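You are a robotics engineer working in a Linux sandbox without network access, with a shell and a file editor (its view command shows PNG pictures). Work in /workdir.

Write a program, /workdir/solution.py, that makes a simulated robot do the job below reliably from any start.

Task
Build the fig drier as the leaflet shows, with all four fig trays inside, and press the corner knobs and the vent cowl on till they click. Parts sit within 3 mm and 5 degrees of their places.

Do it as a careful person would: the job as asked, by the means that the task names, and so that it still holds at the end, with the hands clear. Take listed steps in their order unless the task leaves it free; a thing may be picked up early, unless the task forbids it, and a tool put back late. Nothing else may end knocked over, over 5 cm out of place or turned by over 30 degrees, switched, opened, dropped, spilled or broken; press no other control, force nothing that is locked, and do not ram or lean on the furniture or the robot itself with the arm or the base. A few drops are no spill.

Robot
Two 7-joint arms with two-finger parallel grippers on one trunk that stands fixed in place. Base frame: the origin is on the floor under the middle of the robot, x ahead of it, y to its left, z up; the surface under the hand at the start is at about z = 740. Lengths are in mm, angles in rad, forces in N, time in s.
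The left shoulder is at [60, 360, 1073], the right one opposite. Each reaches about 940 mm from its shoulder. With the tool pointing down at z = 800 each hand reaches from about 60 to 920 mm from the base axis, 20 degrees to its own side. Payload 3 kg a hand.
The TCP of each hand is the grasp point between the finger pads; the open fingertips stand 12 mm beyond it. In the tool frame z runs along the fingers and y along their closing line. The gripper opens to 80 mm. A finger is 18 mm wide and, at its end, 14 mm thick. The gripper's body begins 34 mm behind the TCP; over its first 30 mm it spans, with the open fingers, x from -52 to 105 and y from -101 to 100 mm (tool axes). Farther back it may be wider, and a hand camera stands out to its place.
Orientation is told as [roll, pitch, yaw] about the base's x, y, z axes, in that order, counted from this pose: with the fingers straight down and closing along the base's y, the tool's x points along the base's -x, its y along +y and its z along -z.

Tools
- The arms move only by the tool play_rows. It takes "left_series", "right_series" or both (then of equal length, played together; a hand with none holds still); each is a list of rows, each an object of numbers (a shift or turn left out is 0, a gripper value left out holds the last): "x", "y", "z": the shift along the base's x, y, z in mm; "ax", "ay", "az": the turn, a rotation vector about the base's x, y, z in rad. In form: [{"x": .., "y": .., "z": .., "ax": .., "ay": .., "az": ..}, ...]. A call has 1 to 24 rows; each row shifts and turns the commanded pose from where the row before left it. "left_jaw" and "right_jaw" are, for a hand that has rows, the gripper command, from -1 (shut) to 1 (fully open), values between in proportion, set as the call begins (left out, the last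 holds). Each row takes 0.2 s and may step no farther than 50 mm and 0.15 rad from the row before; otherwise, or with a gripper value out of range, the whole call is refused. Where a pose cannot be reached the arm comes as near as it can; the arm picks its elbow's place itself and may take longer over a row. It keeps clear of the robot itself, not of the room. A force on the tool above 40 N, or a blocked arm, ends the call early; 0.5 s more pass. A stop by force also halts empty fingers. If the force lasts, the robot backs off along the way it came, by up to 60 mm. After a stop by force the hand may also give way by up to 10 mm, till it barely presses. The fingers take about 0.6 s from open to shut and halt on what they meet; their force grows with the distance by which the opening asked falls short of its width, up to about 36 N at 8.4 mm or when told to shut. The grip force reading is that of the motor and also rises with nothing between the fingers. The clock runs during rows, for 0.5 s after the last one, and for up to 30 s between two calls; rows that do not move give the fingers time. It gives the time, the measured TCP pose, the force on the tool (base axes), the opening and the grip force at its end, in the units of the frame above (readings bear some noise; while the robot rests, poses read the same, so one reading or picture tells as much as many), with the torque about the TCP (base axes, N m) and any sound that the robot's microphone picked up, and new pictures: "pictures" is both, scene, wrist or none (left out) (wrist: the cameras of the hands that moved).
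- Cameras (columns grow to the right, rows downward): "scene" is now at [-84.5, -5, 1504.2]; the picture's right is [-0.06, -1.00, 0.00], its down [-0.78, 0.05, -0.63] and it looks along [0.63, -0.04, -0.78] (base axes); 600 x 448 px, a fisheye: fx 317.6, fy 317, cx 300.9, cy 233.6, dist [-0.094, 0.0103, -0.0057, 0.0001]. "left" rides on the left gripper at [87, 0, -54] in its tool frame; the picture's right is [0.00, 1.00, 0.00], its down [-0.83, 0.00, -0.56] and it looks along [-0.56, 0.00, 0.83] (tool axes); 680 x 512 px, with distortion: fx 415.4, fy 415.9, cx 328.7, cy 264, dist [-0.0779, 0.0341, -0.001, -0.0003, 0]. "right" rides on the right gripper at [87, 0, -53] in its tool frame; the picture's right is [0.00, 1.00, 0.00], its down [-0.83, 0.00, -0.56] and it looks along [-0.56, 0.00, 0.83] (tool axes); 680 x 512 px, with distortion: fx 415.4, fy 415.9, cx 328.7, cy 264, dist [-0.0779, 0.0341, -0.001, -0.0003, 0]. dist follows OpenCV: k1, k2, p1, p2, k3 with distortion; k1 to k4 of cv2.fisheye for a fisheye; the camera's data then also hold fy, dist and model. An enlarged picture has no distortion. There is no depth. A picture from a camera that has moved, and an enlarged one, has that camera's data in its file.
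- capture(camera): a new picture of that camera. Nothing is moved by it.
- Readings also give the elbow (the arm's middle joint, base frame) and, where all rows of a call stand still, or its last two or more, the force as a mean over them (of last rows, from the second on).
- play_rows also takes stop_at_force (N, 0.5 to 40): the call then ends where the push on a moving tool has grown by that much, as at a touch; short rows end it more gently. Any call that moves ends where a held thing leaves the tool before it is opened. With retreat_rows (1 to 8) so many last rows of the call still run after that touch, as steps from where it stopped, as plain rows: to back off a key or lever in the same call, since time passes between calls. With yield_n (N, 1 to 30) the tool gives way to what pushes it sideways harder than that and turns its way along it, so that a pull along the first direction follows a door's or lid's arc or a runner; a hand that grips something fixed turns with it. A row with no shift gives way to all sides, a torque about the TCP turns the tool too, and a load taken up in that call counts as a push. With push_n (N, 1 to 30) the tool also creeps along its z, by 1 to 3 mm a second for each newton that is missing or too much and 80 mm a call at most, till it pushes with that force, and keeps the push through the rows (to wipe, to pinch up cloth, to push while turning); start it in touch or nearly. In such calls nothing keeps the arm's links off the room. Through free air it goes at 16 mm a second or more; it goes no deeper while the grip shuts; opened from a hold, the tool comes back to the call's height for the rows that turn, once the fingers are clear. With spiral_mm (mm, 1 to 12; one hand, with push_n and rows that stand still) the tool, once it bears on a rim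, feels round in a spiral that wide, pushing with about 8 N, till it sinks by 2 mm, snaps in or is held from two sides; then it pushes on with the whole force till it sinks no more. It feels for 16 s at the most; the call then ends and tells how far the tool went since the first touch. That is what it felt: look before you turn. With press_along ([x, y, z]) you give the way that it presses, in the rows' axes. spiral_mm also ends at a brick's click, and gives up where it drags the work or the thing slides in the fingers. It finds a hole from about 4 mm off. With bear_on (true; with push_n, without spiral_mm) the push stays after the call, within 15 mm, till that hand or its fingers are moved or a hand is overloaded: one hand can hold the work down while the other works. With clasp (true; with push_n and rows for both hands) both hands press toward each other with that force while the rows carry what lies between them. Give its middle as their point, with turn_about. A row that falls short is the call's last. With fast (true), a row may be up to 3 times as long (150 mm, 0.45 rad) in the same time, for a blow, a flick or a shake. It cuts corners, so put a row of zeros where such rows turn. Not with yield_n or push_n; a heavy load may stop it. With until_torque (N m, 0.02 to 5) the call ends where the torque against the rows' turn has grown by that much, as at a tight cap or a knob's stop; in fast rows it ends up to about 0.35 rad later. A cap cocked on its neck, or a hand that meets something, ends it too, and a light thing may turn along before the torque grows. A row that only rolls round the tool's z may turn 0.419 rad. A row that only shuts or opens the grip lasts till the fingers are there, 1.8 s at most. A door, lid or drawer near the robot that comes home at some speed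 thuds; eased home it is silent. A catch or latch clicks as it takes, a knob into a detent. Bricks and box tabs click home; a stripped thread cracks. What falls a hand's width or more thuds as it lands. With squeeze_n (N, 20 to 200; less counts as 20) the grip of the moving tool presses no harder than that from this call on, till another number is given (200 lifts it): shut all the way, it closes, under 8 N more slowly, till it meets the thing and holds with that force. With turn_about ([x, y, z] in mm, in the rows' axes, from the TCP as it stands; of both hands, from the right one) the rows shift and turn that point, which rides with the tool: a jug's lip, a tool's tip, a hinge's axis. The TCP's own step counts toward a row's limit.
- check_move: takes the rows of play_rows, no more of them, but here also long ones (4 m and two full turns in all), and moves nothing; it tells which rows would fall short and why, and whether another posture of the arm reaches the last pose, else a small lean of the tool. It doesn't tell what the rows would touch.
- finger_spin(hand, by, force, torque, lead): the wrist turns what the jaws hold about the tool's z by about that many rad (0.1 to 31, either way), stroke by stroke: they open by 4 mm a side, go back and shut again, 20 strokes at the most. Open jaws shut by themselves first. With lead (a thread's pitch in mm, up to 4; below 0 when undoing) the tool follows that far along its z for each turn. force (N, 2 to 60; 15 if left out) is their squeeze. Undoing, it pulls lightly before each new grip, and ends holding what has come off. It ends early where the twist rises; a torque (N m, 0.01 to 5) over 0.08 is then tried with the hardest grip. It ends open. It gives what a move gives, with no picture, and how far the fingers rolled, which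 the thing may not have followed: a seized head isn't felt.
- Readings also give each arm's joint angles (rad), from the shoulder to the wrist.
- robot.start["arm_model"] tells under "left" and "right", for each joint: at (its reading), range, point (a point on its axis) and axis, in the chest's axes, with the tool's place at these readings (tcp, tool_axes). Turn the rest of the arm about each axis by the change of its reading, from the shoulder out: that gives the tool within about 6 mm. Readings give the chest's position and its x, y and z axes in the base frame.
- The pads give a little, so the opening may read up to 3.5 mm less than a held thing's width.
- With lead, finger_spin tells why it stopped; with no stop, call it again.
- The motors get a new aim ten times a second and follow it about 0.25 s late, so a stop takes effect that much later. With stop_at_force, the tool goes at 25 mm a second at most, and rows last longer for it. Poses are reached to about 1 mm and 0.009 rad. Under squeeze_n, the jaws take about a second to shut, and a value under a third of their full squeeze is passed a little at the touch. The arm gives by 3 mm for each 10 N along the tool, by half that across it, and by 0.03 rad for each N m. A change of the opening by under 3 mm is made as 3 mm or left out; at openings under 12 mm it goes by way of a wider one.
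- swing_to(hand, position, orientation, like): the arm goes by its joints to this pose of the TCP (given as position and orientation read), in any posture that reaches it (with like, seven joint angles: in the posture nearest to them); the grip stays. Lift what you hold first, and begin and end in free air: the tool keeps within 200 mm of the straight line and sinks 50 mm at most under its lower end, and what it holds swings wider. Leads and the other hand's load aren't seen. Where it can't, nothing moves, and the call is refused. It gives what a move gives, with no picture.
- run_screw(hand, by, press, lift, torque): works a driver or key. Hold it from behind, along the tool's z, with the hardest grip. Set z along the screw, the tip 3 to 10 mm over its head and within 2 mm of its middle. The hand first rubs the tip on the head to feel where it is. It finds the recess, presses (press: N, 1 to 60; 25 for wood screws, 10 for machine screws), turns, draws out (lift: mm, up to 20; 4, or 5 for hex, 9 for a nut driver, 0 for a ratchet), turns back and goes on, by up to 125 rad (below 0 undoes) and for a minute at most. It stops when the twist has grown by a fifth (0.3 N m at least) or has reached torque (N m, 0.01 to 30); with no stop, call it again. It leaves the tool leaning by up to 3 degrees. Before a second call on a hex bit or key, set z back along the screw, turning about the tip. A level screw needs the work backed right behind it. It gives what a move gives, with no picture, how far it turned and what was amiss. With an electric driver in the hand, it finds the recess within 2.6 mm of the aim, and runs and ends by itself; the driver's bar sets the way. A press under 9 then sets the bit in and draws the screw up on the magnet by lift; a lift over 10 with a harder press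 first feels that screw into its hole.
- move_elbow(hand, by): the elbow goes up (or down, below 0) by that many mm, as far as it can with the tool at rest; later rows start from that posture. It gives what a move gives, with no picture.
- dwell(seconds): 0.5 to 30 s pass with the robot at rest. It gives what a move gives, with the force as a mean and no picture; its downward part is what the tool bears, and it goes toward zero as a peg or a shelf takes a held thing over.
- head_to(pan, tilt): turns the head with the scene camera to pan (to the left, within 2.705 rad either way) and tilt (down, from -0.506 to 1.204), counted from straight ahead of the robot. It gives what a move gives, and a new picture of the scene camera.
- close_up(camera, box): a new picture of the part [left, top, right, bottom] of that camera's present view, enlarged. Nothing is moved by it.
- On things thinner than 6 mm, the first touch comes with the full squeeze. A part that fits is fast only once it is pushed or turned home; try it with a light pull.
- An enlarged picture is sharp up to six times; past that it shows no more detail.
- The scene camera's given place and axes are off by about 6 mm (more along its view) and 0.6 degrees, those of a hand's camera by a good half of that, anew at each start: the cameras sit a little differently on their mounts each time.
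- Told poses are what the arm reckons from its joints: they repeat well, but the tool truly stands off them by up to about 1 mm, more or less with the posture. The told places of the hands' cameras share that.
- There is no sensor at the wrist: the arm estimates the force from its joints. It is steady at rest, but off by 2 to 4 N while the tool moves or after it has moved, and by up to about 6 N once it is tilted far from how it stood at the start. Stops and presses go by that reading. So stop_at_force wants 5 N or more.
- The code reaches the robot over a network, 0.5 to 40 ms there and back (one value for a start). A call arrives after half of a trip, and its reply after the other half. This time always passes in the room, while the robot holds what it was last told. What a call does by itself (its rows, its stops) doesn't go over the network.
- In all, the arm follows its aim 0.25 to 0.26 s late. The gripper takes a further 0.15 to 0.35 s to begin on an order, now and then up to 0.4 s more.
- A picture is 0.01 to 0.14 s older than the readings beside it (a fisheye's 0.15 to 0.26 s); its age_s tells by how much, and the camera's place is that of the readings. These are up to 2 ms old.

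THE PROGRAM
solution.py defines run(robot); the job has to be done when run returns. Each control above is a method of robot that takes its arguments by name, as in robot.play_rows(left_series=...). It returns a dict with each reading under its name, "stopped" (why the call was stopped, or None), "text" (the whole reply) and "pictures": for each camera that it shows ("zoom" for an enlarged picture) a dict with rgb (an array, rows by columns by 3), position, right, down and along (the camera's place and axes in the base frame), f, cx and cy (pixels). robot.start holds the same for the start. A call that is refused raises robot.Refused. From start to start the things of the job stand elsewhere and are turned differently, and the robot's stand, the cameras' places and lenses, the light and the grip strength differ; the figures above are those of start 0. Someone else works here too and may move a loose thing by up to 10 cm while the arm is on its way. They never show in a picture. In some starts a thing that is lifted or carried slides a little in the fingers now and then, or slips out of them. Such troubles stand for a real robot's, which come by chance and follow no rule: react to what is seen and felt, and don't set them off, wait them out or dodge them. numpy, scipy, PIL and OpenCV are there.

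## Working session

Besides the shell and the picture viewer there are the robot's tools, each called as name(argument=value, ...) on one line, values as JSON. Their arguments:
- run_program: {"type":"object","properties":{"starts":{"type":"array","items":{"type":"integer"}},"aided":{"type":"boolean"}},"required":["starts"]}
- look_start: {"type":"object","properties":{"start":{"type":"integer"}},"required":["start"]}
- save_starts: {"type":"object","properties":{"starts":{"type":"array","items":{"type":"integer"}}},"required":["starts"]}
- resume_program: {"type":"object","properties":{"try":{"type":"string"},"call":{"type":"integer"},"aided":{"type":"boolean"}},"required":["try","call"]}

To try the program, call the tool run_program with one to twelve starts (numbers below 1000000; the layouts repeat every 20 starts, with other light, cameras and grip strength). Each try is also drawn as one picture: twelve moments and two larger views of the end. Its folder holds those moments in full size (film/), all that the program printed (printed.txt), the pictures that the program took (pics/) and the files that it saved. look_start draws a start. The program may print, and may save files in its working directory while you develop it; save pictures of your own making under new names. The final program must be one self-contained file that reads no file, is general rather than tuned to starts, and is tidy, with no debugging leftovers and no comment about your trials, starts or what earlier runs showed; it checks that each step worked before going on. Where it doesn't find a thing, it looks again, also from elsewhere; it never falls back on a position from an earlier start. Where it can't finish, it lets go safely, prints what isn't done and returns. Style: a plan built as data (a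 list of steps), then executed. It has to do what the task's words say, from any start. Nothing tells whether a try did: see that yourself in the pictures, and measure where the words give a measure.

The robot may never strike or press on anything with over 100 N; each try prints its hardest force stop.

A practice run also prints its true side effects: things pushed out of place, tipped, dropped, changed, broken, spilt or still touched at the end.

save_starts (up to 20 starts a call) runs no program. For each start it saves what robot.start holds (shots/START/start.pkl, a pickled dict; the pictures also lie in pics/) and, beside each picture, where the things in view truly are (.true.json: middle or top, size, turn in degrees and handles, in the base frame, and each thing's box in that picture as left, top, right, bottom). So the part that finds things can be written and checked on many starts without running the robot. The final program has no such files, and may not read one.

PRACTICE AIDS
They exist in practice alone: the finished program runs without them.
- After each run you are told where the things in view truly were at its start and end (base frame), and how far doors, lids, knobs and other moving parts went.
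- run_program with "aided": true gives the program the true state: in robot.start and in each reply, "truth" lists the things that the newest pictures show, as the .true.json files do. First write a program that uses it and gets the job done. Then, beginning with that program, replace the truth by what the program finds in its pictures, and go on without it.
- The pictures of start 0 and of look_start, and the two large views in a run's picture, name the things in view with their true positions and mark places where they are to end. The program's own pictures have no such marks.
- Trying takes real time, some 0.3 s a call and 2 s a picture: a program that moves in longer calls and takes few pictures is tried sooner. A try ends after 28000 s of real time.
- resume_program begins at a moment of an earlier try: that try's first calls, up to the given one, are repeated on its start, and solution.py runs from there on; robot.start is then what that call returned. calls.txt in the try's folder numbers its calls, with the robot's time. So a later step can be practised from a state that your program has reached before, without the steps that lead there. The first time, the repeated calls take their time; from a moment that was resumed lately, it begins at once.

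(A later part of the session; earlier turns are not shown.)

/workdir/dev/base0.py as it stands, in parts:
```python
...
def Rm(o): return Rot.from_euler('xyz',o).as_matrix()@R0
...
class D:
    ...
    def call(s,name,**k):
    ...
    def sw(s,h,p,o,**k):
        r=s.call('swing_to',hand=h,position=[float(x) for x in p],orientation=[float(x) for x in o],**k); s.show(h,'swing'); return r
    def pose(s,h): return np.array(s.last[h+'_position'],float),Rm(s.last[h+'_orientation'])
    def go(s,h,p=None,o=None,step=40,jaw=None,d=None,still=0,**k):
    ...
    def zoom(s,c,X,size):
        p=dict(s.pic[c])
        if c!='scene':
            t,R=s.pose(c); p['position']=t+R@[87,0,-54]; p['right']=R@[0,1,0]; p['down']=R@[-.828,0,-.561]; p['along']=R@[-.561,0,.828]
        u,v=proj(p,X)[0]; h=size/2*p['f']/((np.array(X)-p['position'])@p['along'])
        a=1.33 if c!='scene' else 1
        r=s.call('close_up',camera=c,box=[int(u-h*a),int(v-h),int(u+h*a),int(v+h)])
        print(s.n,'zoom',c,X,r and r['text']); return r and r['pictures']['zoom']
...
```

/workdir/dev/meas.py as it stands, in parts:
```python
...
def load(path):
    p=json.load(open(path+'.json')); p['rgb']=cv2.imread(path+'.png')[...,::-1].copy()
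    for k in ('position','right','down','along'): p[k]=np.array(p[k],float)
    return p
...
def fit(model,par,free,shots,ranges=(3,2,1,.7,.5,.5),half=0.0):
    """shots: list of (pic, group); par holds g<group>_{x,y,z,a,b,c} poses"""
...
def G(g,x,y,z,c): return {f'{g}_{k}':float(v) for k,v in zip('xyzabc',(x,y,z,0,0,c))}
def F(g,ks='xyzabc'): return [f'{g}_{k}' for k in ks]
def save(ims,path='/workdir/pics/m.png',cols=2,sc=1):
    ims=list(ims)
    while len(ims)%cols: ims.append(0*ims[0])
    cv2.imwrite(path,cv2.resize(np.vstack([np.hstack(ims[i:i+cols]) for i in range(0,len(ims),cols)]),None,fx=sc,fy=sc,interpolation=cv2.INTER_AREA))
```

View /workdir/pics/m.png

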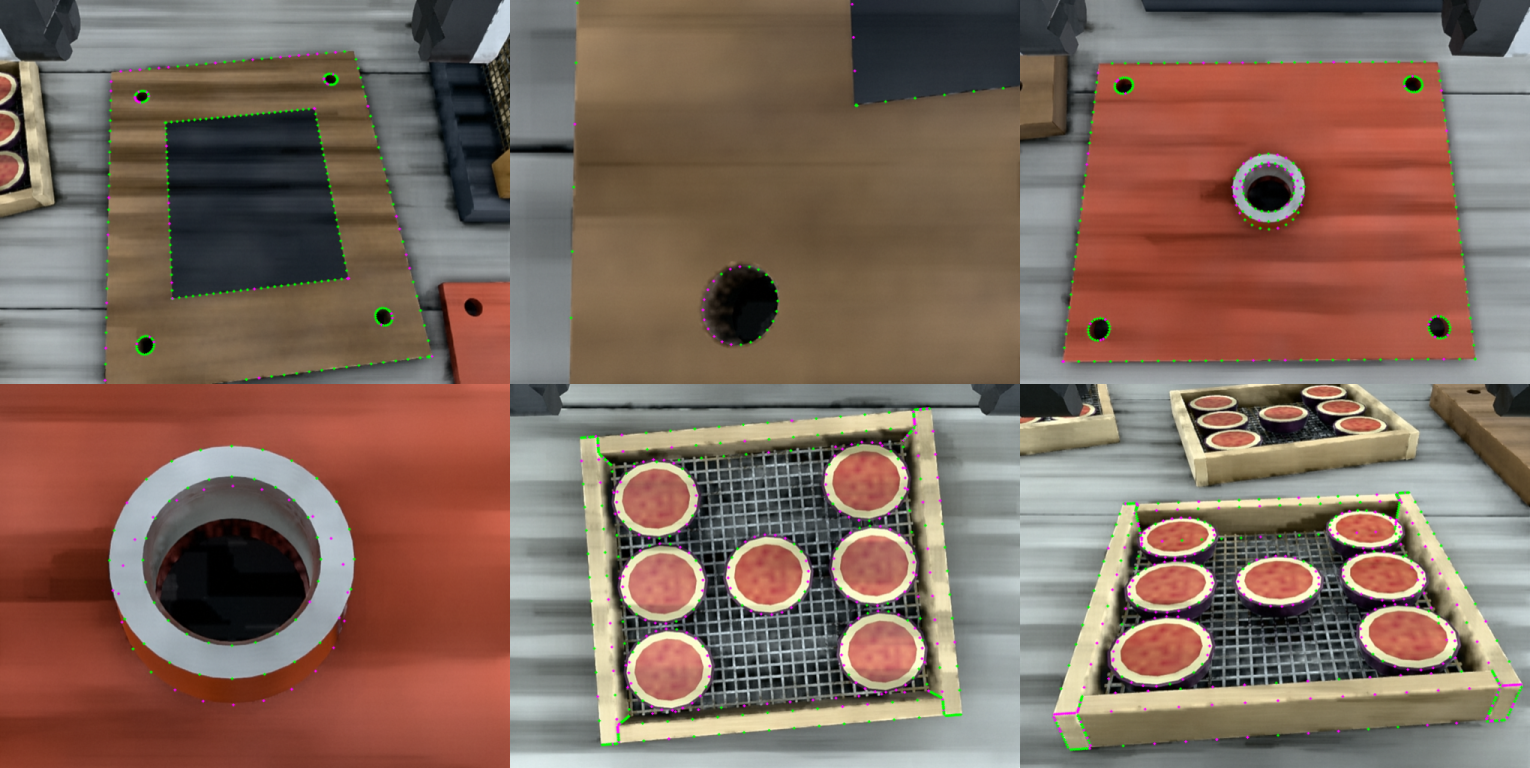

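```bash
cd /workdir && cat > dev/m2.py <<'EOF'
import sys; sys.path.insert(0,'/workdir/dev')
from meas import *
L=lambda n:load('/workdir/runs/005_start0/pics/'+n)
M=lambda n:load('/workdir/runs/006_start0/pics/'+n)
# local: x inward normal, y along the rail, z up from the post's foot
def frame(p):
    b=[];H=p['H']
    for s in (1,-1):
        b+=[[[-p['wo'],s*p['ui'],0],[p['wc'],s*80,H]],[[p['wc'],s*p['ui'],0],[p['wi'],s*p['g1'],H]],[[p['wc'],s*p['g2'],0],[p['wi'],s*80,H]]]
    b+=[[[-p['ro'],-p['ui'],p['rb']],[p['ri'],p['ui'],p['rt']]]]
    for k in range(4):
        z=p['r0']+k*p['pitch']
        b+=[[[p['wg'],-p['rl'],z-p['th']],[p['wr'],p['rl'],z]],[[-2,-p['ui'],z-p['th']],[p['wg'],p['ui'],z+p['gh']]]]
    cy=[((0,s*68),z0,z1,p['pr']) for s in (1,-1) for z0,z1 in ((H,H+p['pt']-3),(-p['pb']+3,0))]
    ci=[((0,s*68,H+p['pt']),p['tr']) for s in (1,-1)]+[((0,s*68,-p['pb']),p['tr']) for s in (1,-1)]
    return dict(boxes=b,cyls=cy,circles=ci,n=8)
par=dict(H=144,wo=8,wc=7,wi=14,ui=56,g1=63.5,g2=72.5,ro=8,ri=8,rb=130,rt=144,r0=14,pitch=31,th=4,wg=13.5,wr=21,rl=60,gh=6,pr=4.5,pt=18,pb=12,tr=3.2)
par.update(G('a',835-3,-229.5+3,760,-90));par.update(G('b',832,-227,760,-90));par.update(G('c',835,-390.5+4,760,90));par.update(G('d',835,-387,760,90));par.update(G('e',559,-200.5,941,90))
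S=dict(a=[L('003_zoom'),L('004_zoom')],b=[L('007_zoom')],c=[L('012_zoom'),L('013_zoom')],d=[L('016_zoom'),L('017_zoom'),L('018_zoom')],e=[M('034_zoom'),M('035_zoom'),M('036_zoom')])
for g in S:
    s=[(p,g) for p in S[g]]
    fit(frame,par,F(g,'xyz'),s,(6,5,4,3,2,2,1.5,1))
s=[(p,g) for g in S for p in S[g]]
dims=['H','wo','wc','wi','ui','g1','g2','ro','ri','rb','rt','r0','pitch','th','wg','wr','gh','pr','pt','pb','tr']
ims=fit(frame,par,sum([F(g) for g in S],[])+dims,s,(2,2,1.5,1,1,.7,.7,.5,.5))
save([ims[i] for i in (0,2,4,5,6,7,8,9,10)],cols=3,sc=.75)
EOF
python3 dev/m2.py
```

```text
a_x=835.87(0.07) a_y=-225.83(0.02) a_z=757.20(0.07)
b_x=835.73(0.15) b_y=-225.38(0.04) b_z=755.05(0.43)
c_x=836.21(0.04) c_y=-386.79(0.04) c_z=758.60(0.05)
d_x=837.73(0.08) d_y=-386.55(0.03) d_z=757.78(0.02)
e_x=557.35(0.02) e_y=-195.62(0.09) e_z=941.89(0.02)
a_x=833.06(0.17) a_y=-225.95(0.19) a_z=758.19(0.14) a_a=-0.31(0.04) a_b=0.04(0.07) a_c=-90.03(0.02) b_x=833.67(0.17) b_y=-225.21(0.24) b_z=758.33(0.56) b_a=-0.21(0.06) b_b=0.23(0.05) b_c=-89.59(0.18) c_x=835.84(0.06) c_y=-386.03(0.09) c_z=758.09(0.10) c_a=0.10(0.02) c_b=-0.17(0.03) c_c=89.96(0.03) d_x=838.95(0.14) d_y=-386.03(0.08) d_z=757.10(0.08) d_a=-0.04(0.01) d_b=-0.16(0.03) d_c=90.20(0.03) e_x=556.16(0.03) e_y=-193.77(0.17) e_z=941.64(0.06) e_a=0.44(0.01) e_b=-0.53(0.08) e_c=89.91(0.08) H=144.64(0.08) wo=8.07(0.05) wc=5.93(0.04) wi=12.02(0.04) ui=56.02(0.03) g1=62.40(0.04) g2=71.79(0.04) ro=7.95(0.07) ri=8.18(0.05) rb=131.15(0.09) rt=144.67(0.08) r0=12.79(0.07) pitch=31.75(0.03) th=3.56(0.07) wg=12.37(0.08) wr=21.48(0.06) gh=6.17(0.11) pr=4.48(0.02) pt=18.34(0.03) pb=11.10(0.06) tr=2.93(0.03)
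```

View /workdir/pics/m.png

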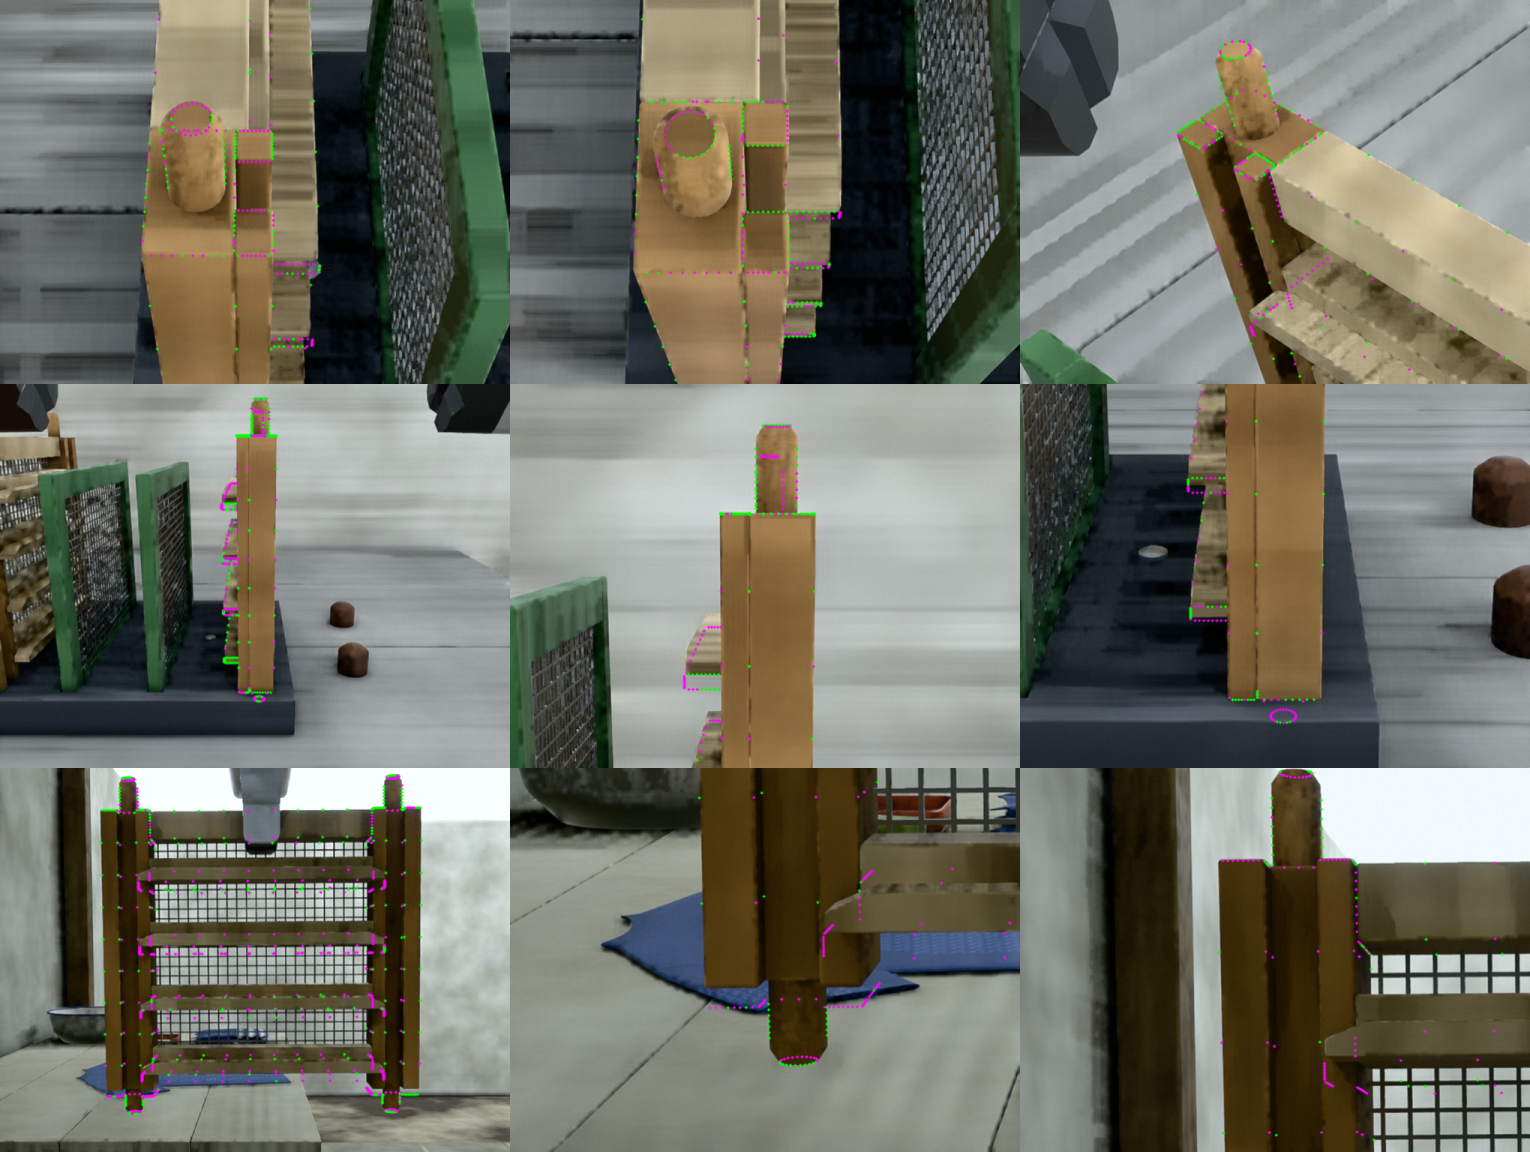

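```bash
cd /workdir && python3 - <<'EOF'
import re
s=open('dev/m2.py').read()
s=s.replace("H=144,wo=8,wc=7,wi=14,ui=56,g1=63.5,g2=72.5,ro=8,ri=8,rb=130,rt=144,r0=14,pitch=31,th=4,wg=13.5,wr=21,rl=60,gh=6,pr=4.5,pt=18,pb=12,tr=3.2","H=142,wo=8,wc=6,wi=12,ui=56,g1=62.5,g2=72,ro=8,ri=8,rb=128,rt=142,r0=15.5,pitch=32,th=5.5,wg=12.5,wr=21.5,rl=54,gh=6,pr=4.5,pt=18,pb=14,tr=3")
s=s.replace("835-3,-229.5+3,760","833,-226,760.5").replace("832,-227,760","833.6,-225.3,760.5").replace("835,-390.5+4,760","835.8,-386,760.5").replace("835,-387,760","838.9,-386,759.8").replace("559,-200.5,941","556.2,-193.8,944.2").replace("(6,5,4,3,2,2,1.5,1)","(1.5,1)").replace("(2,2,1.5,1,1,.7,.7,.5,.5)","(1.5,1,1,.7,.7,.5,.5)")
s=s.replace("save([ims[i] for i in (0,2,4,5,6,7,8,9,10)],cols=3,sc=.75)","")
s+='''
def un(pic,uv,g,ax,val):
    R=Rot.from_euler('xyz',[par[f'{g}_{k}'] for k in 'abc'],degrees=True).as_matrix();t=np.array([par[f'{g}_{k}'] for k in 'xyz'])
    u,v=679-uv[0],512-uv[1]
    d=(pic['along']+pic['right']*(u-pic['cx'])/pic['f']+pic['down']*(v-pic['cy'])/pic['f'])@R;e=(pic['position']-t)@R
    return np.round(e+d*(val-e[ax])/d[ax],1)
for uv in [(420,190),(422,219),(470,165),(670,168),(670,218)]: print('runner',un(M('035_zoom'),uv,'e',0,21.4))
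print('rack near top',un(L('018_zoom'),(478,452),'d',2,0),'far',un(L('018_zoom'),(421,94),'d',2,0),'screen foot',un(L('016_zoom'),(198,411),'d',2,0),un(L('016_zoom'),(217,411),'d',2,0),un(L('016_zoom'),(82,411),'d',2,0),un(L('016_zoom'),(103,411),'d',2,0))
def screen(p): return dict(boxes=[[[-p['t'],s*p['i'],17],[p['t'],s*p['o'],140]] for s in (1,-1)]+[[[-p['t'],-p['i'],p['b']],[p['t'],p['i'],140]]],n=20)
q=dict(t=4,i=67,o=77,b=126,**G('a',833,-276.5,743.5,90),**G('d',838.9,-326,742.8,90))
for g in 'ad':
    for k in 'abc': q[f'{g}_{k}']=par[f'{g}_{k}']
s2=[(L('003_zoom'),'a'),(L('004_zoom'),'a'),(L('016_zoom'),'d'),(L('017_zoom'),'d')]
fit(screen,q,F('a','xyz')+F('d','xyz'),s2,(3,2,2,1))
i2=fit(screen,q,F('a')+F('d')+['t','i','b'],s2,(3,2,1,1,.7,.5))
def cowl(p): return dict(circles=[((0,0,p['z1']),p['R']),((0,0,p['z2']),p['R']),((0,0,p['z3']),p['R2']),((0,0,0),p['R3'])],cyls=[((0,0),p['z3'],p['z3']+6,p['R2']),((0,0),0,5,p['R3'])])
q=dict(z1=27,z2=24,R=21,z3=10,R2=17,R3=12,**G('a',624,-557,738,0))
i3=fit(cowl,q,F('a','xy'),[(L('025_zoom'),'a')],(4,3,2,2))
i3=fit(cowl,q,F('a','xy')+['z1','z2','z3','R2','R3'],[(L('025_zoom'),'a')],(2,1.5,1,.7))
def knob(p): return dict(circles=[((0,0,0),p['R']),((0,0,p['z1']),p['R']),((0,0,20),p['r'])],cyls=[((0,0),0,p['z1'],p['R'])])
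q=dict(z1=15,R=11,r=5,**G('a',580,-496,738,0))
i4=fit(knob,q,F('a','xy'),[(L('026_zoom'),'a')],(4,3,2,2))
i4=fit(knob,q,F('a','xy')+['z1','R','r'],[(L('026_zoom'),'a')],(2,1.5,1,.7))
save([ims[i] for i in (2,8,9)]+[i2[2]]+i3+i4,cols=3,sc=.75)
'''
open('dev/m2.py','w').write(s)
EOF
python3 dev/m2.py | tail -14
```

```text
e_x=556.38(0.02) e_y=-193.18(0.09) e_z=944.38(0.02)
a_x=832.81(0.19) a_y=-226.08(0.12) a_z=761.44(0.14) a_a=-0.36(0.04) a_b=0.03(0.05) a_c=-90.08(0.02) b_x=833.58(0.20) b_y=-226.30(0.19) b_z=763.50(0.52) b_a=-0.02(0.07) b_b=0.08(0.05) b_c=-90.10(0.14) c_x=835.33(0.07) c_y=-385.04(0.09) c_z=761.47(0.10) c_a=0.24(0.02) c_b=-0.46(0.03) c_c=89.84(0.03) d_x=837.74(0.21) d_y=-386.10(0.07) d_z=760.22(0.06) d_a=-0.03(0.01) d_b=-0.12(0.03) d_c=90.18(0.03) e_x=556.14(0.02) e_y=-193.63(0.16) e_z=944.81(0.04) e_a=0.43(0.01) e_b=-0.50(0.07) e_c=90.01(0.07) H=141.51(0.06) wo=8.02(0.04) wc=5.89(0.04) wi=11.97(0.04) ui=56.04(0.03) g1=62.45(0.04) g2=71.78(0.03) ro=8.03(0.07) ri=8.07(0.05) rb=127.97(0.08) rt=141.53(0.07) r0=15.68(0.06) pitch=32.04(0.02) th=5.86(0.05) wg=11.88(0.06) wr=21.09(0.05) gh=5.82(0.05) pr=4.46(0.02) pt=18.25(0.03) pb=14.20(0.06) tr=2.93(0.03)
runner [ 21.4 -59.7  13.3]
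runner [ 21.4 -59.5  10.1]
runner [ 21.4 -54.1  16. ]
runner [ 21.4 -32.1  15.5]
runner [ 21.4 -32.2  10. ]
rack near top [-19.5  93.8   0. ] far [-19.6 -77.5   0. ] screen foot [63.7 83.3  0. ] [55.5 83.4  0. ] [113.6  83.2   0. ] [104.6  83.2   0. ]
a_x=832.89(0.10) a_y=-275.84(0.04) a_z=743.07(0.11) d_x=848.50(0.84) d_y=-325.56(0.13) d_z=741.12(0.05)
a_x=836.82(0.30) a_y=-277.17(0.13) a_z=740.84(0.19) a_a=0.50(0.07) a_b=-0.43(0.05) a_c=-89.61(0.03) d_x=862.32(0.62) d_y=-322.53(0.08) d_z=740.55(0.04) d_a=0.31(0.02) d_b=-0.34(0.05) d_c=89.95(0.03) t=4.49(0.02) i=66.75(0.11) b=126.21(0.07)
a_x=624.71(0.08) a_y=-557.66(0.04)
a_x=625.34(0.18) a_y=-557.72(0.04) z1=26.72(0.11) z2=23.36(0.15) z3=9.69(0.19) R2=17.60(0.06) R3=11.96(0.08)
a_x=581.27(0.09) a_y=-494.58(0.06)
a_x=579.76(0.11) a_y=-495.43(0.07) z1=16.11(0.15) R=11.09(0.05) r=6.62(0.14)
```

View /workdir/pics/m.png

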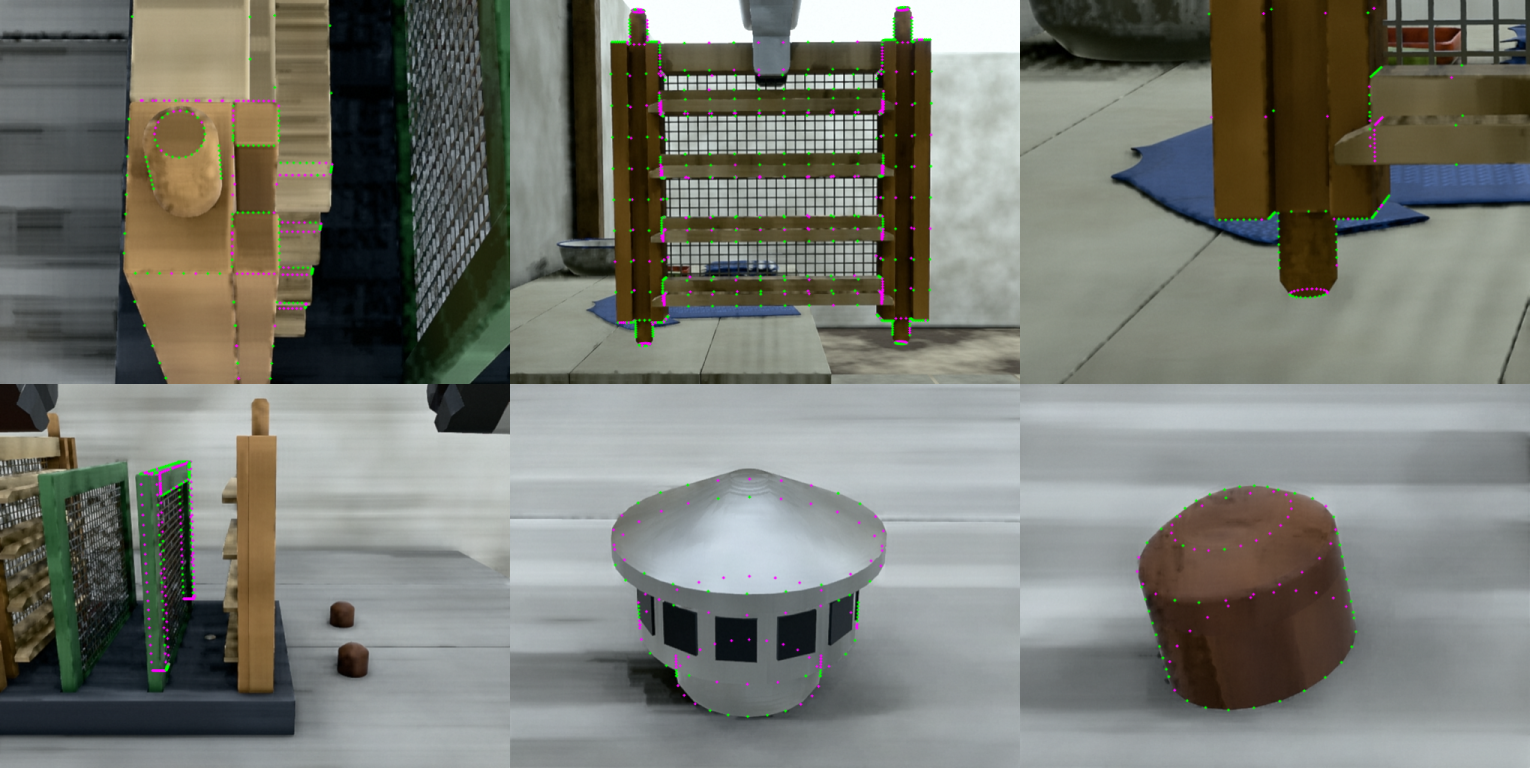

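```bash
cd /workdir
cat > dev/exp.py <<'EOF'
import json
def run(robot):
    d=D(robot)
    d.sw('left',[330,620,1050],[0,0,0])
    d.sw('right',[330,-620,1050],[0,0,0])
    r=d.call('head_to',pan=0.0,tilt=0.8)
    T=r['truth']
    for y in (440,0,-440): d.zoom('scene',[730,y,760],430)
    by=lambda n:[t for t in T if t['name']==n]
    roof=np.array(by('drier roof')[0]['centre'])
    for h,X in (('right',roof),('left',np.array(min(by('fig tray'),key=lambda t:t['centre'][0]+0.3*abs(t['centre'][1]-360))['centre']))):
        s=1 if h=='right' else -1
        d.go(h,[500,X[1],1020],[0,0,0])
        for k,(yaw,pitch) in enumerate([(0,0),(-1.2,0),(0,0.4),(0.8,0.),(1.57,0.0),(2.3,0.2),(3.0,0)]):
            R=Rm([0,pitch,s*yaw]); al=R@[-.561,0,.828]; dn=R@[-.828,0,-.561]; off=.17
            al=al*np.cos(off)-dn*np.sin(off)
            p=X-al*(300 if h=='right' else 250)-R@[87,0,-54]
            d.go(h,p,[0,pitch,s*yaw],still=2,pictures='wrist')
            d.zoom(h,X,230 if h=='right' else 170)
            T+=[t for t in d.last.get('truth',[]) if not any(t['centre']==u['centre'] for u in T)]
            if k==0:
                t,R=d.pose(h)
                for sy in (1,-1): d.zoom(h,t+R@[0,sy*46,3],36)
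        d.go(h,[500,X[1],1020],[0,0,s*1.5])
        d.go(h,[330,-s*620,1050],[0,0,0])
    json.dump(T,open('truth.json','w'))
EOF
cat dev/base0.py dev/exp.py > solution.py
```

```text
(no output)
```

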